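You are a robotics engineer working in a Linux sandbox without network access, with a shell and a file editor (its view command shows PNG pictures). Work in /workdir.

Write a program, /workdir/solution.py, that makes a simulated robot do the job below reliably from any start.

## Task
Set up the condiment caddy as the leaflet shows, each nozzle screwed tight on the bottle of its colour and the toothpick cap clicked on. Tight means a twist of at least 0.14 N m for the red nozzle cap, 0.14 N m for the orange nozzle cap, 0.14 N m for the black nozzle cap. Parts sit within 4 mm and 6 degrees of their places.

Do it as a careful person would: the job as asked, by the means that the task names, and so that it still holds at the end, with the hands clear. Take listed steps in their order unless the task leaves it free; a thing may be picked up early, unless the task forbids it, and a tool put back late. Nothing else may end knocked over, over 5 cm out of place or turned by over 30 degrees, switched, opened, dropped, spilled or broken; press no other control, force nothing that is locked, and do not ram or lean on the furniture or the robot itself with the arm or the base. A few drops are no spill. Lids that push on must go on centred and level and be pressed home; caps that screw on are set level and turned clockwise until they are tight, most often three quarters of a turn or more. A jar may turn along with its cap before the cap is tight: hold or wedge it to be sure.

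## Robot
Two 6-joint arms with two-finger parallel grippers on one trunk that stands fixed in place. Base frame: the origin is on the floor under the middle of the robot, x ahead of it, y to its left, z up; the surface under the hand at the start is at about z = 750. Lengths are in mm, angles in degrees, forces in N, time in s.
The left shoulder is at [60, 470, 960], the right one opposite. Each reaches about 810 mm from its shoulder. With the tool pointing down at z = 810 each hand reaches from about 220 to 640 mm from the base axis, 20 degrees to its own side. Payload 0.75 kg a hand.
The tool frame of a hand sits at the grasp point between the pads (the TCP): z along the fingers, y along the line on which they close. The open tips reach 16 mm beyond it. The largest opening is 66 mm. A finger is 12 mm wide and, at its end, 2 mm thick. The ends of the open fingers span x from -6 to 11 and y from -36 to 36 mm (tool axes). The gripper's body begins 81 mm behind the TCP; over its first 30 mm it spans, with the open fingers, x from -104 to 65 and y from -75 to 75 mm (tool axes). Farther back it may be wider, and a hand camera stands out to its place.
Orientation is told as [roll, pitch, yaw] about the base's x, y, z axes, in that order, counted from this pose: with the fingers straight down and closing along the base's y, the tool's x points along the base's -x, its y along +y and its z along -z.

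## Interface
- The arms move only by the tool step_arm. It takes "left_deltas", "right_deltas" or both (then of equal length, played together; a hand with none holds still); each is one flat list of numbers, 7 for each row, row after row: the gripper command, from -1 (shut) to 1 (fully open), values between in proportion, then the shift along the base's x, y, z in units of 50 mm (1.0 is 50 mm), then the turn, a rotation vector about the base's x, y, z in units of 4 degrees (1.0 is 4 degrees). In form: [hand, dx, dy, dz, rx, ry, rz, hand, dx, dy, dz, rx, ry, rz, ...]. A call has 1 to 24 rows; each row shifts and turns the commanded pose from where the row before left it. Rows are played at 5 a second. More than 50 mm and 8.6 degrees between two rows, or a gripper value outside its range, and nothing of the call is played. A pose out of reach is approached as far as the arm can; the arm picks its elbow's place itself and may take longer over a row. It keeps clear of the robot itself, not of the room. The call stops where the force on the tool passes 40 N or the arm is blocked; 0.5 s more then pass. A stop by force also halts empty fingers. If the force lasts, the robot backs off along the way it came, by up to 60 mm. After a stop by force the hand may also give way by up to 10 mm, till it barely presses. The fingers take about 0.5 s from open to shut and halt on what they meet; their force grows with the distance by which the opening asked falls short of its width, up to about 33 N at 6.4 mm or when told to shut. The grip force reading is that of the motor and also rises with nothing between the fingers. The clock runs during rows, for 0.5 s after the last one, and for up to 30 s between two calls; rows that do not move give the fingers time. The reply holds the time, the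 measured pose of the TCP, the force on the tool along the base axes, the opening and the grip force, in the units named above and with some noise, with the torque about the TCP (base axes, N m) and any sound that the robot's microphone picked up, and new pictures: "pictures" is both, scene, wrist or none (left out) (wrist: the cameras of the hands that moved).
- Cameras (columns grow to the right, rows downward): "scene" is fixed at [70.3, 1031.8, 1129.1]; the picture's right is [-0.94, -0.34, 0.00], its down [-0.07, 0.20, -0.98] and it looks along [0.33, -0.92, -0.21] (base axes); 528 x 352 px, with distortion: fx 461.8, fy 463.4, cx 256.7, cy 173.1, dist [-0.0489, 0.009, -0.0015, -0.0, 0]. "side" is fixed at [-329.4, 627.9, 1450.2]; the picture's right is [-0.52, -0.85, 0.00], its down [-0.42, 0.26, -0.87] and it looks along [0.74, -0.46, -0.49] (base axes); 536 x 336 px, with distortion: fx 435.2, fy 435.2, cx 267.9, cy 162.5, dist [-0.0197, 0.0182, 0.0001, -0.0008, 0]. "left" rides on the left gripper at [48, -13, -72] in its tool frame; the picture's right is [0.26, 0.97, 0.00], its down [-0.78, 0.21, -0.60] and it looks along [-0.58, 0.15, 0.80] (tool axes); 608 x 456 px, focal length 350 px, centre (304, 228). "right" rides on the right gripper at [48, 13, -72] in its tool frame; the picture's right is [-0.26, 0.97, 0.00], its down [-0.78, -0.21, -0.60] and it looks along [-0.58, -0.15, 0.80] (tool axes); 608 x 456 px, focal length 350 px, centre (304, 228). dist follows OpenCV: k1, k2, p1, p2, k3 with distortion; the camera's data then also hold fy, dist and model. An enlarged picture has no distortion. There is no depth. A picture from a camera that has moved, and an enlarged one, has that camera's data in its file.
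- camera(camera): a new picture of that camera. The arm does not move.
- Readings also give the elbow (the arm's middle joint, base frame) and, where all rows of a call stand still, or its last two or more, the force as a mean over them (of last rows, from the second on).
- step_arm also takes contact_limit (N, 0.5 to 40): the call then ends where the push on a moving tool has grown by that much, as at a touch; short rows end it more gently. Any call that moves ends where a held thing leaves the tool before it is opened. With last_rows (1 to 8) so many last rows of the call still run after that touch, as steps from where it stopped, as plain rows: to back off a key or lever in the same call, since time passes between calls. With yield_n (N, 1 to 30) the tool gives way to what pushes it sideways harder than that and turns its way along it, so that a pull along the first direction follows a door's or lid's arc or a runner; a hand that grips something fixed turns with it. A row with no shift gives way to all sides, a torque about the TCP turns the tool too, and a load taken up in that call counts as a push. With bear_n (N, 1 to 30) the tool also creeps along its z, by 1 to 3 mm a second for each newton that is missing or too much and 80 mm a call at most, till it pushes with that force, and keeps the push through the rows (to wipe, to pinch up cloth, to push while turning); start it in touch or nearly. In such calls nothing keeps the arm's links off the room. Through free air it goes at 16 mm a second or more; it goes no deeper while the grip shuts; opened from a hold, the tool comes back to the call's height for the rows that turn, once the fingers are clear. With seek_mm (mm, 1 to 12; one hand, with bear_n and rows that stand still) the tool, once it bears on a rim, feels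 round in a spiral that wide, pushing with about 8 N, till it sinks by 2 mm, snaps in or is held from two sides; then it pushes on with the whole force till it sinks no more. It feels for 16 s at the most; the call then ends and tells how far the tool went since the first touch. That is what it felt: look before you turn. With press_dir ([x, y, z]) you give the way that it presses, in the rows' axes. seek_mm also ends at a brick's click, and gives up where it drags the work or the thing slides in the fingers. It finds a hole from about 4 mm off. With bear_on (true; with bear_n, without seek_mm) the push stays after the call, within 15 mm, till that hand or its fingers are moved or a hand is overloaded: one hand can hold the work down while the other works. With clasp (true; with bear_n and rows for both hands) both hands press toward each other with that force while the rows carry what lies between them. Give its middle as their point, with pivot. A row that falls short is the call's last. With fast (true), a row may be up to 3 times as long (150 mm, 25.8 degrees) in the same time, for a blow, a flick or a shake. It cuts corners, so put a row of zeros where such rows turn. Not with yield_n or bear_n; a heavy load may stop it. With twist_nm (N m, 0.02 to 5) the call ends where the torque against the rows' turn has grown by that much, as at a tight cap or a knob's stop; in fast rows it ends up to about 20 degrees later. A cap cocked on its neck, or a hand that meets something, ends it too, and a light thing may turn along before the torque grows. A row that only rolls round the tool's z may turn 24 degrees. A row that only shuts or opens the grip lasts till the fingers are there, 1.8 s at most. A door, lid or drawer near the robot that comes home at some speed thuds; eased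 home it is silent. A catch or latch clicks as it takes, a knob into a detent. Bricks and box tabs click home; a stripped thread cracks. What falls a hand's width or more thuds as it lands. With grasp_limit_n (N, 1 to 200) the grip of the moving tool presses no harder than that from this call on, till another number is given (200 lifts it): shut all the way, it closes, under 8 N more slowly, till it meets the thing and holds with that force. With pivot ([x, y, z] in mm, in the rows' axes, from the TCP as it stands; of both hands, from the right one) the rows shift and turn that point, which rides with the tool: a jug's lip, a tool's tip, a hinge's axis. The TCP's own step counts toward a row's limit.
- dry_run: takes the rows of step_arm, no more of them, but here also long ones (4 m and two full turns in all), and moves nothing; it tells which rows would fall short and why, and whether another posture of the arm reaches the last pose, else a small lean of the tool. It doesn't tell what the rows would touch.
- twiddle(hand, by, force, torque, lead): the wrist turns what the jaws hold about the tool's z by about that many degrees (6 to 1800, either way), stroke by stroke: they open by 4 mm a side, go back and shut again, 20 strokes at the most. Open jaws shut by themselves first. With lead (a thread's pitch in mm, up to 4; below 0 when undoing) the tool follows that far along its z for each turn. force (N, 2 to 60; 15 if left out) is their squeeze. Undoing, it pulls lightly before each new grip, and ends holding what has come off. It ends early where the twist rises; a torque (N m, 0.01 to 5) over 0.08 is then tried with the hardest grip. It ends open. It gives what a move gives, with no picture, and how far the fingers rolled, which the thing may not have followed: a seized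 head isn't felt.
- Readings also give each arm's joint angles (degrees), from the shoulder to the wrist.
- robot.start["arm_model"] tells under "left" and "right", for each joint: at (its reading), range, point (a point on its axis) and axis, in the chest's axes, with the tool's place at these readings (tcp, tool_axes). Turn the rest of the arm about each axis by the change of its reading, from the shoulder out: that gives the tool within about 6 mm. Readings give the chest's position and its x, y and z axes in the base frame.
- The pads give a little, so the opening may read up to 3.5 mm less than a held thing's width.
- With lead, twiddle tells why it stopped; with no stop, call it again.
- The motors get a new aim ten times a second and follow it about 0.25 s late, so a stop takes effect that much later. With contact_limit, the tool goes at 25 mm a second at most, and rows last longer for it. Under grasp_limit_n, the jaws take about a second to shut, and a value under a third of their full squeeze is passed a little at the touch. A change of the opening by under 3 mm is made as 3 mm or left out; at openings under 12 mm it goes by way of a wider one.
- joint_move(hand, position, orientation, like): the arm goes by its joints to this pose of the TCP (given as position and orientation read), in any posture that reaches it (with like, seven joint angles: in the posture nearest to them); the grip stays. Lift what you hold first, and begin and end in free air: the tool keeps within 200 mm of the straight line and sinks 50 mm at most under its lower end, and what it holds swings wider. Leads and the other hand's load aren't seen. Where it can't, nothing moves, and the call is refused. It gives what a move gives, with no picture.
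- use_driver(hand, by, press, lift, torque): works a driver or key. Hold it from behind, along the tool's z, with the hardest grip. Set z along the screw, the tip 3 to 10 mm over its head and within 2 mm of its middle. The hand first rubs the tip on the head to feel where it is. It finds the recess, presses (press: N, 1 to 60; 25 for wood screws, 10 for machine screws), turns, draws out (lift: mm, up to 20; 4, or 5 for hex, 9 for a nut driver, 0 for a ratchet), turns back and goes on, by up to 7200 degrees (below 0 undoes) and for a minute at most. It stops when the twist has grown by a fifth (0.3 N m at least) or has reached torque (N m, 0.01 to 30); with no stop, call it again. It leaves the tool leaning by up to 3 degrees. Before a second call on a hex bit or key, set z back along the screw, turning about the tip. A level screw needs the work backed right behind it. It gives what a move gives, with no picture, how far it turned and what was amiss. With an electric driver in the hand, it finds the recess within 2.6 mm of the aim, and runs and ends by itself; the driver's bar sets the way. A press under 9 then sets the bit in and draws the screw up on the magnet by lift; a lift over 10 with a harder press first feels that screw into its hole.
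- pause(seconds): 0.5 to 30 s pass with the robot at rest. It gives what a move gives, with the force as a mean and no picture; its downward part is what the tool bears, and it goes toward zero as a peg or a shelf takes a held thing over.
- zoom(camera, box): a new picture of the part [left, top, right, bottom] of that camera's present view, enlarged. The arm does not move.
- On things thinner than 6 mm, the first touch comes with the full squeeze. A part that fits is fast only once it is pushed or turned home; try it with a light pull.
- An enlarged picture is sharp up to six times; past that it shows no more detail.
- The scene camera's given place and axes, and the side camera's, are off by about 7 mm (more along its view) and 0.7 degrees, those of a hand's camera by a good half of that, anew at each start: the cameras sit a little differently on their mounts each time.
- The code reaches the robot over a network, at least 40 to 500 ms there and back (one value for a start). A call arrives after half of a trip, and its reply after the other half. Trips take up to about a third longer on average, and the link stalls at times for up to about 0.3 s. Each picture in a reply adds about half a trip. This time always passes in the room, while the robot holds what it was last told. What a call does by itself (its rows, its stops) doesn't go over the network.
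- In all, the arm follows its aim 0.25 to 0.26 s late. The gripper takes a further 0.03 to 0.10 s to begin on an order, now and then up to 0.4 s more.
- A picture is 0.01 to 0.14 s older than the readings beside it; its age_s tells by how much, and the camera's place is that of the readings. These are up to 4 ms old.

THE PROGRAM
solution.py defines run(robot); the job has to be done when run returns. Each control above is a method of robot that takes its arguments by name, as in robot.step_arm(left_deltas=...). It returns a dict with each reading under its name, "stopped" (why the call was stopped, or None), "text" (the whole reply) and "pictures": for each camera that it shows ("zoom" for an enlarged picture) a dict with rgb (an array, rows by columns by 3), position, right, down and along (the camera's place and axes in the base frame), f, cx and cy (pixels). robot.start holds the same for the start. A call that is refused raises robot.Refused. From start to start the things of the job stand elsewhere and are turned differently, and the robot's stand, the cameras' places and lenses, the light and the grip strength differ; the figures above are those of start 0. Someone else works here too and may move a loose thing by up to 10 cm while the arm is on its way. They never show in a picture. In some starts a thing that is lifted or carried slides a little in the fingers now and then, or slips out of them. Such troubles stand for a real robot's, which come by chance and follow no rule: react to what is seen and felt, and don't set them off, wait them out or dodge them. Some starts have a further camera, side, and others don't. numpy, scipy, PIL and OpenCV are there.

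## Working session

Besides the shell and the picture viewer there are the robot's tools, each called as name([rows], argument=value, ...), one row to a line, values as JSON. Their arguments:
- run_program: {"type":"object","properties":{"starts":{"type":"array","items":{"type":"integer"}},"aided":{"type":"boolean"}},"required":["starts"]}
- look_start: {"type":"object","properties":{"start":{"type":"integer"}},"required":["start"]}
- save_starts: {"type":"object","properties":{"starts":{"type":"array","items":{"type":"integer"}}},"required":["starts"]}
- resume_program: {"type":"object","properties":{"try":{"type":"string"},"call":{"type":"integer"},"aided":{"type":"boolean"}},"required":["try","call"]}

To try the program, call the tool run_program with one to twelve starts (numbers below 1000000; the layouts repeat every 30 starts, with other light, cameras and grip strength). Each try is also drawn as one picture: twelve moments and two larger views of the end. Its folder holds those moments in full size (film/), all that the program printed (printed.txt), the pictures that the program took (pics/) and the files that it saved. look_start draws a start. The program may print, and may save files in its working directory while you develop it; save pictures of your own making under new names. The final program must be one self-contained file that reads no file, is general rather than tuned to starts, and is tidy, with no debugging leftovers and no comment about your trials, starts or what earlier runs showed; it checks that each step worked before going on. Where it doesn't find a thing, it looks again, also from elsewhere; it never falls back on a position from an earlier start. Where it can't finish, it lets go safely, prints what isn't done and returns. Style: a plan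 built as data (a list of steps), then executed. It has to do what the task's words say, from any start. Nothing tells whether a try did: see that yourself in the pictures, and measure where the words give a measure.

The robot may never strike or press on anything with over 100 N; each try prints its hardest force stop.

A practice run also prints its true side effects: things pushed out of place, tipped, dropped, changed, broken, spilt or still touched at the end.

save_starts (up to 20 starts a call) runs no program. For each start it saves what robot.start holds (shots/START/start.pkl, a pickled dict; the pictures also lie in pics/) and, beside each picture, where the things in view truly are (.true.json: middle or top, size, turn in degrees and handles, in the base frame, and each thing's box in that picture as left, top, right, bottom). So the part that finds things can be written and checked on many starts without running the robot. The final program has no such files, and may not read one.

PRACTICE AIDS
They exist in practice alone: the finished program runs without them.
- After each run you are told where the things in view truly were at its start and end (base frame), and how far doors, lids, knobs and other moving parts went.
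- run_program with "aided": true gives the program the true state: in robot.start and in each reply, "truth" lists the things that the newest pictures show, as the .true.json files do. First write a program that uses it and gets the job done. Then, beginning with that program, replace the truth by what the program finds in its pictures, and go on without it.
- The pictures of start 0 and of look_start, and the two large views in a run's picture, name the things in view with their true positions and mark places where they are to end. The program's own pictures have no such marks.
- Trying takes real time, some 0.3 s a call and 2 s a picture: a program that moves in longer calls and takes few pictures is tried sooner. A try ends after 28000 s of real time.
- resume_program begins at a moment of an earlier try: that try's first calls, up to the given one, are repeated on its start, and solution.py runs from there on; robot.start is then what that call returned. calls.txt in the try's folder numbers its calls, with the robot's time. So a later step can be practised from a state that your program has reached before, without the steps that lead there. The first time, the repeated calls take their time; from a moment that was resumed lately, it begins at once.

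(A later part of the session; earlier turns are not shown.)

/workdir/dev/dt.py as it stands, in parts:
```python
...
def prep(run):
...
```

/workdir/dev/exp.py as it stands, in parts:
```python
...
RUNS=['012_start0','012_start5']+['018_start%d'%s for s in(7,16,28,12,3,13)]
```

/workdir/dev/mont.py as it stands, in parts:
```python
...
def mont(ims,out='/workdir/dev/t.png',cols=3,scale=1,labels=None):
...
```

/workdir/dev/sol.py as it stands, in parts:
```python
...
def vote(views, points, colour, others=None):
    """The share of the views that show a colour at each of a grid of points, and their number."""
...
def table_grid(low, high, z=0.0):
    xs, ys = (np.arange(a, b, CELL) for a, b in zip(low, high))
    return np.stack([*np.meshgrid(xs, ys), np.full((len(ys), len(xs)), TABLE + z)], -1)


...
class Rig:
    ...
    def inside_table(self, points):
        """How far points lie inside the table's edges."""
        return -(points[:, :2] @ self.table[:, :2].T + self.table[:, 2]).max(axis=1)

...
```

```bash
cd /workdir && cat src/50_motion.py src/60_calibrate.py
```

```text
# ---------------------------------------------------------------- moving without collisions

class Obstacles:
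    """Rounded boxes and balls to keep clear of, and the table."""

    def __init__(self, placed, balls=None):
        blocks = np.vstack([shape.blocks for shape, _ in placed])
        frames = np.array([T for shape, T in placed for _ in shape.blocks])
        self.axes = frames[:, :3, :3]
        self.middles = frames[:, :3, 3] + np.einsum("bij,bj->bi", self.axes, blocks[:, :3])
        self.sizes = norm(blocks[:, 3:6])
        self.corners = blocks[:, 6:]
        self.halves = blocks[:, 3:6] - self.corners * [1, 1, 0]
        self.balls = balls

    def gaps(self, centres, radii=0.0, floor=True):
        """The free space around each ball."""
        gaps = centres[:, 2] - TABLE if floor else np.full(len(centres), 99.0)
        low, high = centres.min(axis=0), centres.max(axis=0)
        near = norm(self.middles - np.clip(self.middles, low, high)) < self.sizes + 80
        if near.any():
            local = (centres - self.middles[near, None]) @ self.axes[near]
            out = abs(local) - self.halves[near, None]
            x, y, z = out[..., 0], out[..., 1], out[..., 2]
            flat = (np.hypot(np.maximum(x, 0), np.maximum(y, 0)) + np.minimum(np.maximum(x, y), 0)
                    - self.corners[near])
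            solid = np.hypot(np.maximum(flat, 0), np.maximum(z, 0)) + np.minimum(np.maximum(flat, z), 0)
            gaps = np.minimum(gaps, solid.min(axis=0))
        if self.balls is not None:
            others, sizes = self.balls
            near = norm(others - np.clip(others, low, high)) < sizes + 80
            if near.any():
                apart = norm(centres - others[near, None]) - sizes[near, None]
                gaps = np.minimum(gaps, apart.min(axis=0))
        return gaps - radii


def between(arm, a, b, hold=None):
    """Joint angles along a move; a held thing tips no more than it has to."""
    if hold is None:
        span = norm(arm.tool(b)[:3, 3] - arm.tool(a)[:3, 3])
        return list(np.linspace(a, b, 2 + int(max(span / 18, abs(b - a).max() / (3.5 * DEG))))[1:])
    path, loose = [a], between(arm, a, b)
    first, last = ((arm.tool(q) @ hold)[:3, 2] for q in (a, b))
    for k, q in enumerate(loose, 1):
        T = arm.tool(q)
        wanted = unit(first + (last - first) * k / len(loose))
        q = arm.joints(turned(T, swing((T @ hold)[:3, 2], wanted), T[:3, 3] - HAND * T[:3, 2]))
        if q is None or abs(q - path[-1]).max() > 14 * DEG:
            return None
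        path.append(q)
    return path[1:]


def straight(arm, A, B, step=8.0):
    """Joint angles along a straight move of the tool, or None."""
    turn = norm(rotvec(B[:3, :3] @ A[:3, :3].T))
    count = 1 + int(max(norm(B[:3, 3] - A[:3, 3]) / step, turn / (4 * DEG)))
    path = [arm.joints(blend(A, B, t)) for t in np.linspace(0, 1, count + 1)]
    if any(q is None for q in path) or abs(np.diff(path, axis=0)).max() > 20 * DEG:
        return None
    return path[1:]


class Rig:
    """The robot and what is known of the things around it."""

    def __init__(self, robot):
        self.robot = robot
        self.arms = [Arm(name, robot.start) for name in ("left", "right")]
        self.things = catalogue()
        self.room = [(DECK, np.eye(4)), (WALL, pose(p=(0, -600, 0)))]
        self.unknown = []
        self.table = None
        self.reply = robot.start

    def other(self, arm):
        return self.arms[1 - self.arms.index(arm)]

    def placed(self, but=()):
        return [(thing.shape, thing.pose) for thing in self.things.values()
                if thing.pose is not None and thing not in but]

    def inside_table(self, points):
        """How far points lie inside the table's edges."""
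        return -(points[:, :2] @ self.table[:, :2].T + self.table[:, 2]).max(axis=1)

    def obstacles(self, arm=None, but=()):
        """Everything in an arm's way; the other arm counts if the arm is given."""
        balls = None
        if arm is not None:
            other = self.other(arm)
            centres, radii = other.balls(other.q, other.opening)
            keep = (radii > 0) | (np.arange(len(radii)) % 7 == 0)
            balls = centres[keep], radii[keep] + 30
            but = (*but, arm.load)
        return Obstacles([*self.room, *self.unknown, *self.placed(but)], balls)

    def call(self, control, **arguments):
        self.reply = getattr(self.robot, control)(**arguments)
        for arm in self.arms:
            arm.read(self.reply)
            if arm.load is not None:
                arm.load.pose = arm.tool() @ arm.hold
        return self.reply

    def send(self, arm, commands, **options):
        """Plays one row for each commanded pose; returns why it was stopped, if it was."""
        for k in range(0, len(commands), 24):
            rows = []
            for T in commands[k:k + 24]:
                rows += [2 * arm.grip / WIDEST - 1, *(T[:3, 3] - arm.command[:3, 3]) / 50,
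                         *rotvec(T[:3, :3] @ arm.command[:3, :3].T) / (4 * DEG)]
                arm.command = T
            reply = self.call("step_arm", **{arm.name + "_deltas": list(map(float, rows))}, **options)
            if reply["stopped"]:
                arm.restart()
                return reply["stopped"]
        return None

    def play(self, arm, path, speed=200.0, rest=0, **options):
        """Moves through joint angles, leading each joint by what its friction holds back."""
        poses = [arm.command]
        for q in path:
            arm.sense = np.clip(arm.sense + (q - arm.aim) / (0.1 * DEG), -1, 1)
            arm.aim = q
            poses.append(shifted(chain(q + arm.bias + arm.sense * FRICTION)[2], arm.shoulder))
        lengths = [max(norm(B[:3, 3] - A[:3, 3]) / (speed / 5),
                       norm(rotvec(B[:3, :3] @ A[:3, :3].T)) / (8 * DEG * min(1, speed / 100)), 1e-6)
                   for A, B in zip(poses, poses[1:])]
        marks = np.r_[0, np.cumsum(lengths)]
        ticks = np.linspace(0, marks[-1], 2 + int(marks[-1]))[1:]
        places = np.interp(ticks, marks, np.arange(len(poses)))
        commands = [blend(poses[k], poses[k + 1], t - k)
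                    for t in places for k in [min(int(t), len(poses) - 2)]]
        return self.send(arm, commands + commands[-1:] * rest, **options)

    def open(self, arm, width, **options):
        arm.grip = float(np.clip(width, 0, WIDEST))
        self.send(arm, [arm.command], **options)

    def gap(self, arm, q, obstacles, opening=None, load=None, hold=None):
        """The least free space around an arm and what it holds."""
        centres, radii = arm.balls(q, arm.opening if opening is None else opening)
        if load is not None:
            skin = apply(arm.tool(q) @ hold, load.shape.skin)
            centres, radii = np.vstack([centres, skin]), np.r_[radii, np.zeros(len(skin))]
        return obstacles.gaps(centres, radii).min()

    def route(self, arm, goal, margin=22.0):
        """A clear way to joint angles: direct, or by raised and drawn-in postures."""
        obstacles, start = self.obstacles(arm), arm.aim
        hold = arm.hold if arm.load is not None else None

        def gap(q):
            return self.gap(arm, q, obstacles, max(arm.opening, arm.grip), arm.load, hold)

        ends = [(arm.tool(q)[:3, 3], gap(q)) for q in (start, goal)]

        def leg(a, b):
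            path = between(arm, a, b, hold)
            for k in RANDOM.permutation(len(path or [])):
                here = arm.tool(path[k])[:3, 3]
                needed = min([margin] + [room - 2 + 0.15 * norm(here - end) for end, room in ends])
                if gap(path[k]) < needed:
                    return None
            return path

        def raised(q, reach):
            T = arm.tool(q)
            inward = unit((arm.shoulder - T[:3, 3]) * [1, 1, 0])
            shift = reach * (RANDOM.uniform(0.2, 1) * UP + RANDOM.uniform(0, 1) ** 2 * inward
                             + RANDOM.normal(0, 0.2, 3))
            return arm.joints(shifted(T, shift))

        direct = leg(start, goal)
        if direct:
            return direct
        outs, ins = [], []
        for attempt in range(150):
            reach = min(50 + 10 * attempt, 320)
            for known, fresh, end in ((ins, outs, start), (outs, ins, goal)):
                via = raised(end, reach)
                near = via is not None and (leg(end, via) if end is start else leg(via, end))
                for other, far in known[::-1][:4] if near else ():
                    across = leg(via, other) if end is start else leg(other, via)
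                    if across:
                        return near + across + far if end is start else far + across + near
                if near:
                    fresh.append((via, near))
        return None

    def travel(self, arm, goal):
        path = self.route(arm, goal)
        if path is None:
            raise Trouble(f"the {arm.name} arm finds no clear way")
        stopped = self.play(arm, path, 160 if arm.load else 230)
        if stopped:
            raise Trouble(f"the {arm.name} arm was stopped: {stopped}")

    def glide(self, arm, T, speed=80.0, rest=0, **options):
        """A straight move from where the tool was last sent."""
        path = straight(arm, arm.tool(arm.aim), T)
        if path is None:
            raise Trouble(f"the {arm.name} arm cannot reach")
        return self.play(arm, path, speed, rest, **options)

    def learn(self, arm, gain=1.0):
        """Corrects later commands by how far the joints have come to rest from their aim."""
        arm.bias = arm.bias + gain * np.clip(arm.aim - arm.q, -4 * DEG, 4 * DEG)

    def swoop(self, arm, T, back, beyond=0.0, **options):
        """Backs off and comes in again, each joint from the same side every time."""
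        q, far = arm.joints(T), arm.joints(shifted(T, back))
        if q is None or far is None:
            raise Trouble(f"the {arm.name} arm cannot reach")
        side = np.where(far - q > -0.05 * DEG, 1, -1)
        self.play(arm, [q + side * np.maximum(abs(far - q), 0.4 * DEG)], 120)
        onward = straight(arm, T, shifted(T, -unit(back) * beyond)) if beyond else []
        return self.play(arm, [q] + (onward or []), 25, 1, **options)

    def settle(self, arm, T, back, tolerance, point=(0, 0, 0), tries=6):
        """Brings a point that rides on the tool to its place; returns how far it is off."""
        for attempt in range(tries):
            self.learn(arm, 1.0 if attempt < 2 else 0.6)
            self.swoop(arm, T, back)
            miss = apply(arm.tool(), point) - apply(T, point)
            if norm(miss - 0.6 * unit(back) * (miss @ unit(back))) < tolerance:
                break
        return miss

    def snap(self, arm, box=None):
        """A new view through a hand's camera, enlarged if a box is given."""
        if box is None:
            picture = self.robot.camera(camera=arm.name)["pictures"][arm.name]
        else:
            picture = self.robot.zoom(camera=arm.name, box=box)["pictures"]["zoom"]
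        tool = arm.tool(arm.joints_at(picture))
        return View(picture, tool @ arm.mount, arm.fingers(tool, arm.opening), arm.gain)


# ---------------------------------------------------------------- calibrating on the caddy

ERROR_SPREAD = np.r_[np.array([1.5, 1.5, 2, 3, 3, 3]) * DEG, [3] * 3, [0.4 * DEG] * 3,
                     [3] * 3, [0.8 * DEG] * 3]
NOT_YET_SEEN = [(Shape([box((190, 900), (-620, 520), (750, 880))], step=999), np.eye(4)),
                (Shape([box((-450, 450), (0, 200), (0, 330))], step=999),
                 pose(rz(-90 * DEG) @ LEAFLET_LEAN, (570, -200, TABLE)))]


def tool_axes(azimuth, tilt, lean=0.0, spin=0.0):
    """The tool pointing down, then tipped outward along an azimuth."""
    return rz(azimuth) @ ry(-tilt) @ rx(lean) @ TOOL_DOWN @ rz(spin)


def aimed(arm, target, distance, axes):
    """Joint angles that show a point a little above the middle of the hand's picture."""
    ray = axes @ arm.mount[:3, :3] @ unit(np.array([0, -0.18, 1]))
    return arm.joints(pose(axes, target - distance * ray - axes @ arm.mount[:3, 3]))


def viewpoints(rig, arm, target, distances, count, wide=1.0):
    """Random clear postures from which the hand's camera is turned to a point."""
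    obstacles, found = rig.obstacles(arm), []
    outward = heading(target - arm.shoulder)
    for _ in range(count * 15):
        axes = tool_axes(outward + wide * RANDOM.uniform(-60, 60) * DEG,
                         RANDOM.uniform(-35, 35) * DEG, wide * RANDOM.uniform(-25, 25) * DEG)
        q = aimed(arm, target, RANDOM.uniform(*distances), axes)
        if q is not None and rig.gap(arm, q, obstacles, None, arm.load, arm.hold) > 30:
            found.append(q)
            if len(found) == count:
                break
    return found


def park(rig, arm):
    """Moves an arm out of the other's way."""
    place = arm.shoulder + [270, -30 * arm.side, 110]
    q = arm.joints(pose(tool_axes(0, 0), place))
    if abs(q - arm.aim).max() > 2 * DEG:
        rig.travel(arm, q)


def caddy_candidates(view):
    """Poses at which the picture shows dark pockets in a bright top, laid out as the caddy's."""
    cell, half = 3.0, 56
    xs, ys = np.arange(120, 860, cell), np.arange(-520, 320, cell)
    plane = np.stack([*np.meshgrid(xs, ys), np.full((len(ys), len(xs)), TABLE + CADDY_TOP)], -1)
    light = np.log(lookup(view.image, view.project(plane)[0])[..., :2].sum(2) + 20)
    detail = np.clip(light - cv2.GaussianBlur(light, (0, 0), 6), -0.25, 0.25)
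    drawn = np.zeros((2 * half + 1,) * 2, np.float32)
    for x, y, *size in [(0, 0, 135, 80, 0), *POCKETS.values()]:
        corners = ring(0, *size, x=x, y=y)[:, :2] / cell + half
        cv2.fillPoly(drawn, [(corners * 8).astype(np.int32)], float(size[0] == 135), shift=3)
    drawn -= cv2.GaussianBlur(drawn, (0, 0), 4)
    found = []
    for yaw, scale in itertools.product(range(0, 360, 5), (0.94, 1, 1.06)):
        turn = cv2.getRotationMatrix2D((half, half), -yaw, scale)
        match = cv2.matchTemplate(detail, cv2.warpAffine(drawn, turn, drawn.shape), cv2.TM_CCORR)
        _, score, _, (column, row) = cv2.minMaxLoc(match)
        top = plane[row + half, column + half]
        top = top + (top - view.camera[:3, 3]) * (1 / scale - 1)
        found.append((score / scale, pose(rz(yaw * DEG), top - CADDY_TOP * UP)))
    return [T for _, T in sorted(found, key=lambda item: -item[0])[:5]]


def sight_caddy(view, guess, spread):
    """The caddy's pose as one picture alone shows it."""
    best = fit([view], CADDY, guess, spread) if guess is not None else Fit(None)
    if best.support < 0.5:
        best = max([best] + [fit([view], CADDY, T, freedom(5, 9, 2.5 * DEG, 2.5 * DEG))
                             for T in caddy_candidates(view)], key=lambda found: found.support)
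    if best.support > 0.25:
        best = fit([view], CADDY, best.pose, freedom(3, 4, DEG, DEG), passes=(0.4, 0, 0), blur=0)
    return best


def adjust(rig, sightings, state):
    """Finds the caddy's place and both arms' errors from what the cameras saw of the caddy."""
    spread = np.r_[500, 500, 10, ERROR_SPREAD, ERROR_SPREAD]

    def adopt(x):
        rig.things["caddy"].pose = pose(rz(x[2]), (x[0], x[1], TABLE))
        for arm, errors in zip(rig.arms, x[3:].reshape(2, -1)):
            arm.set_errors(errors)

    def residuals(scaled):
        adopt(scaled * spread)
        caddy, out = rig.things["caddy"].pose, [scaled]
        for arm, q, seen, weights in sightings:
            T = arm.tool(q) @ arm.mount @ seen
            miss = weights @ np.r_[apply(T, CADDY.middle) - apply(caddy, CADDY.middle),
                                   rotvec(T[:3, :3] @ caddy[:3, :3].T)]
            out.append(miss / (1 + miss @ miss / 30) ** 0.25)
        return np.concatenate(out)

    state = least_squares(residuals, state / spread, max_nfev=12).x * spread
    adopt(state)
    return state


def calibrate(rig, count=8):
    """Looks at the caddy from many sides with each hand; returns the views."""
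    caddy, sightings, shots, state = rig.things["caddy"], [], [], None
    floor = np.diag([0.25] * 3 + [0.05 * DEG] * 3) ** 2
    for arm in rig.arms[::-1]:
        park(rig, rig.other(arm))
        used = []
        for _ in range(2 * count):
            if caddy.pose is None:
                target = np.array([490, -100, TABLE]) + RANDOM.normal(0, 8, 3) * len(shots) * (1 - UP)
                choices = viewpoints(rig, arm, target, (400, 460), 20, 0.4)
                q = max(choices, key=lambda q: -(arm.tool(q) @ arm.mount)[2, 2])
            else:
                choices = viewpoints(rig, arm, caddy.middle, (240, 400), 40, min(1, 0.4 + len(used) / 3))
                q = max(choices, key=lambda q: min(
                    norm((q - old) * [2, 1.5, 1.5, 1, 1, 0.6]) for old in used or [-q]))
            rig.travel(arm, q)
            rig.send(arm, [arm.command] * 2)
            view = rig.snap(arm)
            q = arm.joints(view.camera @ inverse(arm.mount))
            q = arm.q if q is None else q
            shots.append((arm, q, view))
            doubt = 1 / (1 + len(used))
            seen = sight_caddy(view, caddy.pose, freedom(14, 10, 2.5 * DEG, 2.5 * DEG) * doubt)
            if seen.support < 0.4:
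                continue
            used.append(q)
            weights = np.linalg.cholesky(np.linalg.inv(
                4 * np.linalg.inv(seen.information + 1e-6 * np.eye(6)) + floor)).T
            sightings.append((arm, q, inverse(view.camera) @ seen.pose, weights))
            if state is None:
                state = np.r_[seen.pose[:2, 3], heading(seen.pose[:3, 0]), np.zeros(36)]
            state = adjust(rig, sightings, state)
            if len(used) == count:
                break
        if len(used) < 4:
            raise Trouble("the caddy is not to be seen")
    for arm, q, view in shots:
        view.camera, view.screens = arm.tool(q) @ arm.mount, arm.fingers(arm.tool(q), arm.opening)
    return [view for _, _, view in shots]


def survey(rig, views, count=6):
    """Adds views of those parts of the table that have been seen least."""
    cells = box(np.arange(220, 790, 40), np.arange(-560, 430, 40), [TABLE + 20])

    def shows(view):
        pixels, depth = view.project(cells)
        seen = view.inside(pixels, 20) & (depth > 0) & view.clear(cells)
        return seen * np.minimum(1, 430 / norm(cells - view.camera[:3, 3])) ** 3

    for arm in rig.arms:
        park(rig, rig.other(arm))
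        choices = []
        for target in RANDOM.permutation(cells[cells[:, 1] * arm.side > -150])[:120]:
            for q in viewpoints(rig, arm, target, (290, 420), 1):
                view = copy.copy(views[0])
                view.camera, view.screens = arm.tool(q) @ arm.mount, arm.fingers(arm.tool(q), arm.opening)
                choices.append((q, shows(view)))
        known = sum(map(shows, views))
        chosen = []
        for _ in range(count):
            q, seen = max(choices, key=lambda choice: choice[1] @ (1 + known) ** -2.0)
            choices = [choice for choice in choices if abs(choice[0] - q).max() > 12 * DEG]
            chosen.append(q)
            known = known + seen
        for q in sorted(chosen, key=lambda q: q[0] * arm.side):
            rig.travel(arm, q)
            rig.send(arm, [arm.command] * 2)
            views.append(rig.snap(arm))
```

```bash
cd /workdir && cat src/70_plan.py
```

```text
# ---------------------------------------------------------------- choosing grasps

STANDOFF = 50.0
TO_TAKE, TO_LEAVE = (20, 14, 9), (14, 9, 3)  # how much wider than a thing the fingers may open


@dataclass(eq=False)
class Grasp:
    """tool: the tool's pose in the thing's frame; point: where it holds the thing."""
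    tool: np.ndarray
    point: np.ndarray
    width: float
    cost: float = 0.0

    @property
    def tilt(self):
        return angle(self.tool[:3, 2], -UP)


@dataclass
class Stance:
    """An arm with a grasp on a thing that is at a pose, its fingers opening so wide."""
    arm: Arm
    grasp: Grasp
    pose: np.ndarray
    opening: float
    cost: float

    @property
    def tool(self):
        return self.pose @ self.grasp.tool


def lying(thing):
    return thing.pose[2, 2] < 0.7


def grasps_of(thing, fine):
    """Grasps that keep the hand clear of the thing itself and the fingertips above its foot."""
    itself, found = Obstacles([(thing.shape, np.eye(4))]), []
    steepest = 150 if lying(thing) else 70
    for grip, tilt in itertools.product(thing.grips, range(-steepest, steepest + 1, 5 if fine else 10)):
        point = np.array([grip.x, 0, grip.z])
        for bite in np.arange(grip.bite, 2.9, -0.5) if fine or grip.cost < 2 else ():
            T = pose(tool_axes(grip.spin, tilt * DEG), point) @ pose(p=(-PAD, 0, bite - TIP))
            centres, radii = hand_balls(T, grip.width + 10)
            gaps = itself.gaps(centres, radii, floor=False)
            if gaps[:FINGERS_END].min() > 2 and gaps[FINGERS_END:].min() > 3 and centres[:6, 2].min() > 2.5:
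                found.append(Grasp(T, point, grip.width, grip.cost))
                break
    return found


def posture_cost(q):
    """Grows with a tilted tool, a stretched arm and joints near their ends."""
    _, wrist, T = chain(q)
    tilt = np.arccos(np.clip(-T[2, 2], -1, 1))
    room = np.minimum(q - JOINT_LOW, JOINT_HIGH - q)[3:] / DEG
    return (0.8 * (tilt / (50 * DEG)) ** 2 + max(0, norm(wrist) - LONGEST + 30) ** 2 / 900
            + (np.maximum(0, 1 - room / [50, 15, 35]) ** 2).sum() + 0.1 * abs(q[5]) + 0.1 * abs(q[3]))


def squeeze_cost(arm, q, opening, obstacles):
    """Grows as the hand comes near other things; infinite if it would touch them."""
    centres, radii = arm.balls(q, opening)
    gaps, heights = obstacles.gaps(centres, radii, floor=False), centres[:, 2] - radii - TABLE
    fingers, body = gaps[:FINGERS_END].min(), np.minimum(gaps, heights)[FINGERS_END:].min()
    if min(fingers, heights.min()) < 2 or body < 3:
        return np.inf
    return 2.5 * max(0, 1 - fingers / 9) ** 2 + 3 * max(0, 1 - body / 18) ** 2


def best_stance(arm, grasp, poses, obstacles, rise, spares):
    """The best of the poses for coming in with open fingers and for rising with the thing."""
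    reachable, best = [], None
    for P in poses:
        T = P @ grasp.tool
        q = arm.joints(T) if T[2, 2] < 0.05 else None
        if q is not None:
            reachable.append((posture_cost(q) + grasp.cost, P, T, q))
    for cost, P, T, q in sorted(reachable, key=lambda item: item[0]):
        for spare, extra in zip(spares, (0, 0.3, 1)):
            if best is not None and cost + extra >= best.cost:
                break
            opening = min(WIDEST, grasp.width + spare)
            tight = squeeze_cost(arm, q, opening, obstacles)
            if tight == np.inf or (best is not None and cost + extra + tight >= best.cost):
                continue
            ways = [(arm.joints(shifted(T, way * share)), width) for share in (0.3, 0.6, 1)
                    for way, width in ((-STANDOFF * T[:3, 2], opening), (rise * UP, grasp.width))]
            if any(way is None or abs(way - q).max() > 50 * DEG for way, _ in ways):
                break
            tight = max([tight] + [squeeze_cost(arm, way, width, obstacles) for way, width in ways])
            if tight < np.inf and (best is None or cost + extra + tight < best.cost):
                best = Stance(arm, grasp, P, opening, cost + extra + tight)
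    return best


def stances(rig, thing, T, among, rise, spares=TO_TAKE, strain=0.0):
    """For each (arm, grasp) that can hold the thing at a pose, the best way to do so.

    With strain, the fingers meet the thing askew by that angle and turn it as they take it.
    """
    obstacles, variants, found = rig.obstacles(but=[thing]), thing.variants(T), {}
    axis = T[:3, 0] if thing.topple is None and not lying(thing) else UP
    for arm, grasp in among:
        poses = variants if not strain else [
            turned(P, rot(axis * turn), apply(P, grasp.point)) for P in variants for turn in (strain, -strain)]
        stance = best_stance(arm, grasp, poses, obstacles, rise, spares)
        if stance:
            found[arm, grasp] = stance
    return found


def seats(rig, thing, among):
    return stances(rig, thing, thing.goal, among, thing.depth + 25, TO_LEAVE)


def lift_of(thing):
    """How far a thing is raised straight up to be free of what it stands in."""
    if thing.base.pose is not None and norm(thing.pose[:2, 3] - thing.goal[:2, 3]) < 15:
        return max(30, thing.goal[2, 3] + thing.depth + 15 - thing.pose[2, 3])
    return 30


def cheapest(found, count=7):
    """Only the few best stances of each arm."""
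    ranked = sorted(found, key=lambda key: found[key].cost)
    return [key for arm in dict.fromkeys(key[0] for key in ranked) for key in
            [key for key in ranked if key[0] is arm][:count]]


def free_spots(rig, thing, arms, count):
    """Roomy places on the table within reach of these arms."""
    room = rig.obstacles(but=[thing]).gaps(rig.spots + 12 * UP, floor=False)
    room = room - norm(thing.shape.high[:2])
    far = np.max([norm((rig.spots - arm.shoulder)[:, :2]) for arm in arms], axis=0)
    score = (np.minimum(room, 75) - 0.25 * np.maximum(far - 540, 0) - 0.4 * np.maximum(380 - far, 0)
             - 0.02 * norm(rig.spots - thing.middle) - 999 * (room < 9))
    chosen = []
    for k in np.argsort(-score):
        if len(chosen) < count and room[k] >= 9 and all(norm(rig.spots[k] - old) > 45 for old in chosen):
            chosen.append(rig.spots[k])
    return chosen


def on_table(thing, T):
    return shifted(T, (TABLE - apply(T, thing.shape.corners)[:, 2].min()) * UP)


def put_stance(rig, arm, thing, grasp, spot, rest, yaw=None):
    """How to set a thing down; one that rights itself may be let go while it still leans."""
    leans = [0.0]
    if rest[2, 2] > 0.9 and thing.topple and grasp.tilt > 45 * DEG:
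        leans = thing.topple * np.array([0.3, 0.65, 1])
    hinge = unit(np.cross(grasp.tool[:3, 2], -UP))
    obstacles, best = rig.obstacles(but=[thing]), None
    for lean in leans:
        poses = [on_table(thing, P @ pose(rot(lean * hinge)))
                 for a in (np.arange(0, thing.period or 0.1, 15 * DEG) if yaw is None else [yaw])
                 for P in thing.variants(pose(rz(a), spot) @ rest)]
        stance = best_stance(arm, grasp, poses, obstacles, 25, TO_LEAVE)
        if stance:
            stance.cost += 2 * lean ** 2
            best = stance if best is None or stance.cost < best.cost else best
    return best


def via_table(rig, thing, picks, places):
    """The best way to stand the thing on the table where the next transfer seats it."""
    best, takers = (np.inf, None), cheapest(places)
    givers = cheapest({key: picks[key] for key in picks if key[1].tilt <= 65 * DEG + thing.topple})
    for giver, taker in itertools.product(rig.arms, repeat=2):
        first, second = ([key for key in keys if key[0] is arm]
                         for keys, arm in ((givers, giver), (takers, taker)))
        for spot in free_spots(rig, thing, [giver, taker], 5) if first and second else ():
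            for yaw in np.arange(0, thing.period or 0.1, 15 * DEG):
                onward = stances(rig, thing, pose(rz(yaw), spot), second, 30)
                rest = min([9.0 if lying(thing) else np.inf] + [
                    stance.cost + places[key].cost for key, stance in onward.items()])
                for key in first:
                    if picks[key].cost + rest < best[0]:
                        put = put_stance(rig, giver, thing, key[1], spot, np.eye(4), yaw)
                        if put and picks[key].cost + put.cost + rest < best[0]:
                            best = picks[key].cost + put.cost + rest, (picks[key], put)
    return best


def turn_round(rig, thing, picks, grasps):
    """The best way to lay a lying thing down again so that it can be stood up."""
    best = (np.inf, None)
    rest = pose(ry(angle(thing.pose[:3, 2], UP)), (-thing.shape.middle[2] / 3, 0, 0))
    righting = [grasp for grasp in grasps if grasp.tilt <= 55 * DEG + thing.topple]
    for arm in dict.fromkeys(key[0] for key in picks):
        for spot, yaw in itertools.product(free_spots(rig, thing, [arm], 3), np.arange(12) * 30 * DEG):
            laid = on_table(thing, pose(rz(yaw), spot) @ rest)
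            onward = stances(rig, thing, laid, [(arm, grasp) for grasp in righting[::2]], 30)
            for key in cheapest(picks, 4) if onward else ():
                cost = 8 + picks[key].cost + min(stance.cost for stance in onward.values())
                if key[0] is arm and cost < best[0]:
                    put = put_stance(rig, arm, thing, key[1], spot, rest, yaw)
                    if put and cost + put.cost < best[0]:
                        best = cost + put.cost, (picks[key], put)
    return best


def hands_apart(first, second):
    """The least space between two hands that are both on a thing."""
    (a, ra), (b, rb) = (hand_balls(grasp.tool, grasp.width + 16) for grasp in (first, second))
    return (cdist(a, b) - ra[:, None] - rb).min()


def meeting(thing, giver, given, taker, taken, obstacles):
    """The best place in the air for two hands to hold a thing, pointing at each other."""
    across = given.tool[:3, 2] - taken.tool[:3, 2]
    down = given.tool[:3, 2] + taken.tool[:3, 2] - 0.2 * UP if thing.topple is None else -UP
    down = unit(down - across * (across @ down) / (across @ across) * (thing.topple is None))
    across = unit(across - down * (across @ down))
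    inward = np.array([0, -giver.side, 0])
    square = (np.array([inward, -UP, np.cross(inward, -UP)]).T
              @ np.array([across, down, np.cross(across, down)]))
    best = None
    for x, z, roll in itertools.product((330, 400), (960, 1030), (0, -25, -50)):
        R = ry(roll * DEG * (thing.topple is None)) @ square
        P, cost = pose(R, np.array([x, 0, z]) - R @ (given.point + taken.point) / 2), 0.0
        for arm, T in ((giver, P @ given.tool), (taker, P @ taken.tool)):
            q, away = arm.joints(T), arm.joints(shifted(T, -STANDOFF * T[:3, 2]))
            if q is None or away is None:
                break
            cost += 0.5 * posture_cost(q) + squeeze_cost(arm, q, WIDEST, obstacles)
        else:
            if cost < (best.cost if best else np.inf):
                best = Stance(taker, taken, P, min(WIDEST, taken.width + 20), cost)
    return best


def via_hands(rig, thing, picks, places):
    """The best way to pass the thing to the other hand."""
    best, obstacles, tried = (np.inf, None), rig.obstacles(but=[thing]), 0
    pairs = [(pick.cost + place.cost, pick, place) for pick in picks.values()
             for place in places.values() if pick.arm is not place.arm]
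    for cost, pick, place in sorted(pairs, key=lambda pair: pair[0])[:2500]:
        if cost + 1 >= best[0] or tried > 60:
            break
        for variant in thing.variants(np.eye(4))[::1 if thing.period else 6]:
            grasp = place.grasp
            taken = Grasp(variant @ grasp.tool, apply(variant, grasp.point), grasp.width)
            apart = hands_apart(pick.grasp, taken)
            total = cost + 4 * max(0, 1 - apart / 25) ** 2
            if apart >= 9 and total + 1 < best[0]:
                tried += 1
                meet = meeting(thing, pick.arm, pick.grasp, place.arm, taken, obstacles)
                if meet and total + meet.cost < best[0] and obstacles.gaps(
                        apply(meet.pose, thing.shape.skin)).min() > 25:
                    best = total + meet.cost, (pick, meet)
    return best


def ways_on(rig, thing, picks, places, grasps):
    """The ways to go on from these picks: (cost, "seat" | "table" | "hands", pick, where to)."""
    ways = [(picks[key].cost + places[key].cost, "seat", picks[key], places[key])
            for key in picks if key in places]
    detours = [("hands", via_hands, places)]
    if thing.topple is not None:
        detours = [("table", via_table, places),
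                   ("table", turn_round, grasps) if lying(thing) else detours[0]]
    for rank, (kind, detour, onward) in enumerate(detours):
        if min([way[0] for way in ways], default=np.inf) > 5 + 7 * rank:
            cost, found = detour(rig, thing, picks, onward)
            if found:
                ways.append((cost + 2 + 2 * rank, kind, *found))
    return ways


def plan_transfer(rig, thing):
    """The best next move for a thing; awkward grasps are tried only if plain ones fail."""
    ways = []
    for level, strain in enumerate((0, 0, 8, 15, 22, 30, 40, 50, 62)):
        if level < 2:
            grasps = grasps_of(thing, level > 0)
            everyone = list(itertools.product(rig.arms, grasps))
            places = seats(rig, thing, everyone)
        picks = stances(rig, thing, thing.pose, everyone, lift_of(thing), TO_TAKE, strain * DEG)
        ways += [(cost + strain / 3, *way) for cost, *way in ways_on(rig, thing, picks, places, grasps)]
        if ways and min(way[0] for way in ways) < 9 + 2.5 * level:
            break
    if not ways:
        raise Trouble(f"no way is found to carry the {thing.name}")
    return min(ways, key=lambda way: way[0])


def best_order(rig, things):
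    """The order in which the things, once seated, are least in the way of those that follow."""
    kept = {thing: thing.pose for thing in things}

    @functools.cache
    def cost(thing, before):
        for other in things:
            other.pose = other.goal if other in before else kept[other]
        if thing.shape is NOZZLE:
            return plan_strokes(rig, thing)[0]
        near = min(rig.arms, key=lambda arm: norm(arm.shoulder - thing.middle))
        grasps = [grasp for grasp in grasps_of(thing, False) if grasp.tool[0, 2] >= 0]
        places = seats(rig, thing, itertools.product(rig.arms, grasps))
        return min([30] + [place.cost + 4 * (place.arm is not near) for place in places.values()])

    order = min(itertools.permutations(things), key=lambda order: sum(
        cost(thing, frozenset(order[:k])) for k, thing in enumerate(order)))
    for thing in things:
        thing.pose = kept[thing]
    return order


def plan_strokes(rig, nozzle):
    """The arm and the arc of tool poses with which a nozzle is best turned clockwise."""
    best, obstacles, grip = (99.0, None, None), rig.obstacles(but=[nozzle]), nozzle.grips[0]
    point = nozzle.goal[:3, 3] + (grip.z - 3) * UP
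    for arm, tilt in itertools.product(rig.arms, range(-40, 66, 5)):
        tools = [pose(tool_axes(a * DEG, tilt * DEG), point) @ pose(p=(-PAD, 0, grip.bite - TIP))
                 for a in heading(point - arm.shoulder) / DEG + 180 * (tilt < 0) + np.arange(90, -91, -10)]
        joints = [arm.joints(T) for T in tools]
        costs = [np.inf if q is None else posture_cost(q)
                 + squeeze_cost(arm, q, grip.width + 12, obstacles) for q in joints]
        for first, last in itertools.combinations(range(len(tools)), 2):
            if not 3 <= last - first <= 12 or max(costs[first:last + 1]) == np.inf:
                continue
            if abs(np.diff(joints[first:last + 1], axis=0)).max() > 25 * DEG:
                continue
            cost = max(costs[first:last + 1]) + 14 / (last - first)
            if cost < best[0] and all(arm.joints(shifted(T, -STANDOFF * T[:3, 2])) is not None
                                      for T in (tools[first], tools[last])):
                best = cost, arm, tools[first:last + 1]
    return best
```

```bash
cd /workdir && cat dev/exp.py dev/dt.py dev/mont.py dev/plan_test.py; cat solution.py; ls runs
```

```text
import sys,pickle,time
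from sol import *
np.set_printoptions(suppress=True,linewidth=200,precision=2)
NAMES={'condiment caddy':'caddy','handle board':'handle','table number':'card','chilli sauce bottle':'red bottle','tomato sauce bottle':'orange bottle','soy sauce bottle':'black bottle','relish pot':'pot','pot lid':'lid','chopstick cup':'cup','chopstick bundle':'chopsticks','toothpick jar':'jar','tissue box':'tissue box','red nozzle cap':'red nozzle','orange nozzle cap':'orange nozzle','black nozzle cap':'black nozzle','toothpick jar cap':'jar cap'}
CAT=catalogue()
def tpose(o):
    n=NAMES[o['name']];S=CAT[n].shape
    R=rz(o['yaw']*DEG)@(rx(o['tilt']*DEG)@rz(90*DEG) if n=='chopsticks' else ry(o['tilt']*DEG))
    return pose(R,o['centre'])@pose(p=-S.middle*UP)
def truth(r): return {NAMES[o['name']]:tpose(o) for o in r['truth'] if o['name'] in NAMES}
def light(v): return dict(rgb=v.rgb,f=v.focal,cx=v.centre[0]+.5,cy=v.centre[1]+.5,camera=v.camera,screens=[T for _,T in v.screens])
def heavy(d): return View(d,d['camera'],list(zip(FINGERS,d['screens'])))
def overlay(v,placed,others=(),col=(0,255,0),im=None):
    if im is None: im=(255*(v.rgb/255)**.75).astype('u1').copy()
    for shape,T in placed:
        c=contour(v,shape,T,[p for p in others if p[1] is not T],most=400)
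        for (x,y),o in zip(c.pixels,c.outer): cv2.circle(im,(int(x*16),int(y*16)),9,col if o else (255,0,255),-1,cv2.LINE_AA,4)
    return im
import glob
def setup(robot,run):
    d=pickle.load(open(f'/workdir/runs/{run}/survey.pkl','rb'));tr=truth(robot.start)
    if 'arm_model' not in robot.start or len(robot.start['pictures'])<3:
        s=pickle.load(open(f'/workdir/shots/{run.split("start")[1]}/start.pkl','rb'));keep=robot.start;robot.start=s;rig=Rig(robot);robot.start=keep
        for a in rig.arms:a.read(keep);a.restart()
    else: rig=Rig(robot)
    for a,e in zip(rig.arms,d['errors']):a.set_errors(e)
    rig.fix=d['caddy']@inverse(d['truth']['caddy'])
    for n,T in tr.items(): rig.things[n].pose=rig.fix@T
    rig.things['rack'].pose=rig.fix@d['truth']['handle']@pose(p=(0,0,-8));rig.shots=[]
    return rig
def say(rig,arm,tag,*names):
    r=rig.reply;tr={NAMES[o['name']]:o for o in r.get('truth',[])}
    print('%5.1f'%r['time'],tag,'miss',arm.tool()[:3,3]-arm.tool(arm.aim)[:3,3],'F',r[arm.name+'_wrist_force'],'M',r[arm.name+'_wrist_torque'],'op',arm.opening,*[(tr[n]['centre'],tr[n]['yaw'],tr[n]['tilt']) for n in names if n in tr],*[l for l in r['text'].split('\n') if not l.startswith(('left','right','time','chest','truth'))])
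def peek(rig,arm,*things):
    r=rig.robot.camera(camera=arm.name);p=r['pictures'][arm.name];tool=arm.tool(arm.joints_at(p));v=View(p,tool@arm.mount,arm.fingers(tool,arm.opening))
    rig.reply={**rig.reply,'truth':r.get('truth',[])}
    out=[]
    for t,sp in things:
        f=fit([v],t.shape,t.pose,sp,rig.placed([t]));d=apply(f.pose,t.shape.middle)-t.middle
        print('   fit',t.name,'%.2f/%d'%(f.support,f.amount),d,rotvec(f.pose[:3,:3]@t.pose[:3,:3].T)/DEG)
        if f.support>.3:
            t.pose=f.pose
            if arm.load is t: arm.hold=inverse(arm.tool())@f.pose
    rig.shots.append(overlay(v,[(t.shape,t.pose) for t,_ in things],rig.placed()));return v
def grasp_at(p,az,tilt,spin=0): return pose(tool_axes(az,tilt*DEG,0,spin*DEG),p)
def pick(rig,arm,t,make,width,lift=45,**k):
    park(rig,rig.other(arm));arm.grip=min(66,width+18);T=make();back=-T[:3,2]
    rig.travel(arm,arm.joints(shifted(T,back*50)));rig.glide(arm,shifted(T,back*30),rest=2);rig.learn(arm)
    peek(rig,arm,(t,freedom(3,0,0,(3 if t.period or t.pose[2,2]<.5 else 0)*DEG)));T=make()
    rig.glide(arm,T,40,1);say(rig,arm,'at grasp')
    rig.open(arm,0,**k);say(rig,arm,'shut',t.name)
    peek(rig,arm,(t,freedom(2,1,2*DEG,(4 if t.period or t.pose[2,2]<.5 else 0)*DEG)));arm.load=t;arm.hold=inverse(arm.tool())@t.pose
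    rig.glide(arm,shifted(T,lift*UP),rest=1);peek(rig,arm,(t,freedom(1,1,2*DEG,(2 if t.period or t.pose[2,2]<.5 else 0)*DEG)));say(rig,arm,'lifted',t.name)
def leave(rig,arm,w,back):
    rig.open(arm,w,grasp_limit_n=200);arm.load=None;rig.glide(arm,shifted(arm.tool(arm.aim),back))
def nearest(t,ref):
    G=t.goal;a=heading((inverse(G)@ref)[:3,0]);a=a-wrap(a,t.period) if t.period else a
    return G@pose(rz(a))
def insert(rig,arm,t,yaw,tol=.8,hover=4,tries=5,over=5):
    ref=pose(rz(yaw));T=nearest(t,ref)@inverse(arm.hold)
    rig.travel(arm,arm.joints(shifted(T,UP*(t.depth+35))));rig.glide(arm,shifted(T,UP*(t.depth+14)),rest=2)
    peek(rig,arm,(t,freedom(1,1,2*DEG,2*DEG*bool(t.period))),(t.base,freedom(2,0,0,.5*DEG*bool(t.base.period))))
    T=nearest(t,ref)@inverse(arm.hold)
    for i in range(tries):
        m=rig.settle(arm,shifted(T,UP*(t.depth+hover)),12*UP,tol,arm.hold[:3,3]);say(rig,arm,'settled %s'%m)
        s=rig.glide(arm,shifted(T,UP*(t.depth-min(12,t.depth+over))),25,1);h=(t.pose[:3,3]-t.goal[:3,3]);say(rig,arm,'peck %s'%h)
        if h[2]<t.depth-3: break
        rig.glide(arm,shifted(T,UP*(t.depth+hover)))
    rig.glide(arm,shifted(T,-UP*over),30,1);say(rig,arm,'down %s'%(t.pose[:3,3]-t.goal[:3,3]));return T
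def finish(rig,cols=5,scale=.62):
    import mont;mont.mont(rig.shots[-20:],out='shots.png',cols=cols,scale=scale)
def survey_data(run):
    d=pickle.load(open(f'/workdir/runs/{run}/survey.pkl','rb'));fix=d['caddy']@inverse(d['truth']['caddy'])
    return [heavy(v) for v in d['views']],{n:fix@T for n,T in d['truth'].items()},d
RUNS=['012_start0','012_start5']+['018_start%d'%s for s in(7,16,28,12,3,13)]
from exp import *
from mont import mont
import types
def prep(run):
    views,tr,d=survey_data(run);s=int(run.split('start')[1])%30
    rig=Rig(types.SimpleNamespace(start=pickle.load(open(f'/workdir/shots/{s}/start.pkl','rb'))));rig.things['caddy'].pose=d['caddy']
    cam=[0]*8+[1]*8+[1]*6+[0]*6;G=apply(d['caddy'],ring(0,170))[None]
    for k in(0,1):
        vs=[v for v,c in zip(views,cam) if c==k];g=TABLE_COLOUR/np.median(np.vstack([rgb[seen] for rgb,seen in(v.colours(G) for v in vs[:8])]),0)
        for v in vs:v.gain=np.float32(g)
    rig.table=table_edges(views)
    return rig,views,tr
if __name__=='__main__':
  for run in [RUNS[int(k)] for k in sys.argv[1:]]:
    rig,views,tr=prep(run);out=run[4:];t0=time.time()
    for n,t in list(rig.things.items())[1:]:
        m,T=detect(rig,views,t,t.rests) if n!='card' else best_supported(rig,views,t,[P@pose(p=(0,-50,0)) for P in t.base.variants(t.base.pose)],3);t.pose=T
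        if T is None: out+=' %s NONE'%n;continue
        if n in tr:
            G=t.nearest(tr[n],T);e=norm(apply(G,t.shape.middle)-t.middle);a=norm(rotvec(G[:3,:3]@T[:3,:3].T))/DEG
            out+=' %s %.2f'%(n[:3]+n.split()[-1][0].upper(),m)+('(%.0f,%.0f)'%(e,a) if e>2.5 or a>4 else '')
        else: out+=' %s %.2f %s %.0f'%(n,m,T[:2,3].round(),heading(T[:3,0])/DEG)
    print(out,'%.0fs'%(time.time()-t0),flush=True)
import cv2,numpy as np
def mont(ims,out='/workdir/dev/t.png',cols=3,scale=1,labels=None):
    h=max(i.shape[0] for i in ims);w=max(i.shape[1] for i in ims);L=[]
    for k,i in enumerate(ims):
        if i.ndim==2:i=np.dstack([i]*3)
        c=np.zeros((h,w,3),np.uint8);c[:i.shape[0],:i.shape[1]]=i[:,:,::-1]
        if scale!=1:c=cv2.resize(c,None,fx=scale,fy=scale,interpolation=cv2.INTER_AREA if scale<1 else cv2.INTER_CUBIC)
        cv2.putText(c,str(labels[k] if labels is not None else k),(4,18),0,.6,(0,255,255),2);L.append(c)
    while len(L)%cols:L.append(np.zeros_like(L[0]))
    cv2.imwrite(out,np.vstack([np.hstack(L[i:i+cols]) for i in range(0,len(L),cols)]))
from exp import *
import json,re,types
def layout(s):
    txt=open('/workdir/dev/lay.txt').read().split('== ')[s+1];out={}
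    for m in re.finditer(r'^\s+([a-z ]+?)\s+(\[.*?\]) (\[.*?\]) (\S+) (\d+)',txt,re.M):
        o=dict(name=m[1],centre=json.loads(m[2]),yaw=float(m[4]),tilt=float(m[5]));out[NAMES[m[1]]]=tpose(o)
    return out
def spots(rig):
    pts=np.vstack([apply(t.pose,t.shape.skin)[:,:2] for t in rig.things.values() if t.pose is not None and t.name!='leaflet']);eq=ConvexHull(pts).equations
    g=box(np.arange(200,720,10),np.arange(-560,520,10),[TABLE]);return g[(g[:,:2]@eq[:,:2].T+eq[:,2]).max(1)<-5]
def make(s):
    rig=Rig(types.SimpleNamespace(start=pickle.load(open(f'/workdir/shots/{s}/start.pkl','rb'))))
    for n,T in layout(s).items(): rig.things[n].pose=T
    th=rig.things;th['rack'].pose=th['handle'].pose@pose(p=(0,0,-8));rig.spots=spots(rig)
    x=max([630]+[apply(t.pose,t.shape.skin)[:,0].max()+20 for t in th.values() if t.pose is not None and t.pose[1,3]<0])
    th['leaflet'].pose=pose(rz(-90*DEG)@LEAFLET_LEAN,(x,-230,752));return rig
def far(t): return -min(norm((t.goal[:3,3]-a.shoulder)[:2]) for a in RIG.arms)
if __name__=='__main__':
  for s in map(int,sys.argv[1:]):
    RIG=rig=make(s);th=rig.things;t0=time.time();out=[]
    col=('red','orange','black')
    for group in(['pot','cup','tissue box'],['lid'],[c+' bottle' for c in col]+['jar'],[c+' nozzle' for c in col],['jar cap'],['handle'],['card'],['chopsticks']):
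      for t in best_order(rig,[th[n] for n in group]):
        txt=t.name.replace('bottle','B').replace('nozzle','N').replace('orange ','o').replace('black ','k').replace('red ','r').replace('tissue box','tis').replace('chopsticks','chop')+':'
        try:
          for i in range(5):
            c,kind,a,b=plan_transfer(rig,t);txt+='%s%d%s%.0f '%(a.arm.name[0].upper(),round(a.grasp.tilt/DEG),{'seat':'=','table':'_','hands':'>'}[kind],c)
            if kind!='table':break
            t.pose=b.pose if b.pose[2,2]<.7 else pose(rz(heading(b.pose[:3,0])),[*b.pose[:2,3],750])
          t.pose=t.goal
          if 'nozzle' in t.name:
            c,arm,tools=plan_strokes(rig,t);txt+='@%s%d/%d/%.0f '%(arm.name[0].upper(),round(angle(tools[0][:3,2],-UP)/DEG),10*len(tools)-10,c);t.pose=shifted(t.goal,-6*UP)
        except Trouble as e: txt+='FAIL('+str(e)[16:21]+') ';t.pose=t.goal
        if not re.fullmatch(r'[^:]*:[LR]-?\d+=[0-3] ',txt): out.append(txt)
    print(s,'%ds'%(time.time()-t0),'|'.join(out),flush=True)
import sys;sys.path.insert(0,'/workdir/dev')
from exp import *
def run(robot):
    t0=time.time();rig=Rig(robot);rig.unknown=NOT_YET_SEEN
    views=calibrate(rig);survey(rig,views)
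    tr=truth(robot.start)
    for c in('scene','left'): tr.update(truth(robot.camera(camera=c)))
    pickle.dump(dict(views=[light(v) for v in views],truth=tr,caddy=rig.things['caddy'].pose,errors=[a.errors for a in rig.arms]),open('survey.pkl','wb'))
    print(len(views),len(tr),'%.0f s sim %.0f s real'%(rig.reply['time'],time.time()-t0),rig.things['caddy'].pose[:3,3]-tr['caddy'][:3,3])
003_start1
004_start0
005_start0
006_start27
006_start5
007_start5
008_start5
009_start5
010_start27
010_start5
011_start5
012_start0
012_start5
013_start5
014_start5
015_start5
016_start5
017_start5
018_start12
018_start13
018_start16
018_start28
018_start3
018_start7
```

```bash
cd /workdir/dev && cat > tw.py <<'E'
from dt import *
ims=[]
for run in RUNS:
    rig,views,tr=prep(run);grid=table_grid(*WHOLE_TABLE)
    w=vote(views,grid,'wood')[0];im=np.dstack([(w*255).astype('u1')]*3).copy()
    ins=(rig.inside_table(grid.reshape(-1,3))>0).reshape(w.shape)
    c,_=cv2.findContours(ins.astype('u1'),cv2.RETR_LIST,cv2.CHAIN_APPROX_NONE);cv2.drawContours(im,c,-1,(255,0,0),1)
    for n,T in tr.items(): cv2.circle(im,tuple(((T[:2,3]-WHOLE_TABLE[0])/CELL).astype(int)),2,(0,255,0),-1)
    ims.append(im[::-1])
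mont(ims,cols=4,scale=1.6,labels=[r[9:] for r in RUNS])
E
python3 tw.py
```

```text
(no output)
```

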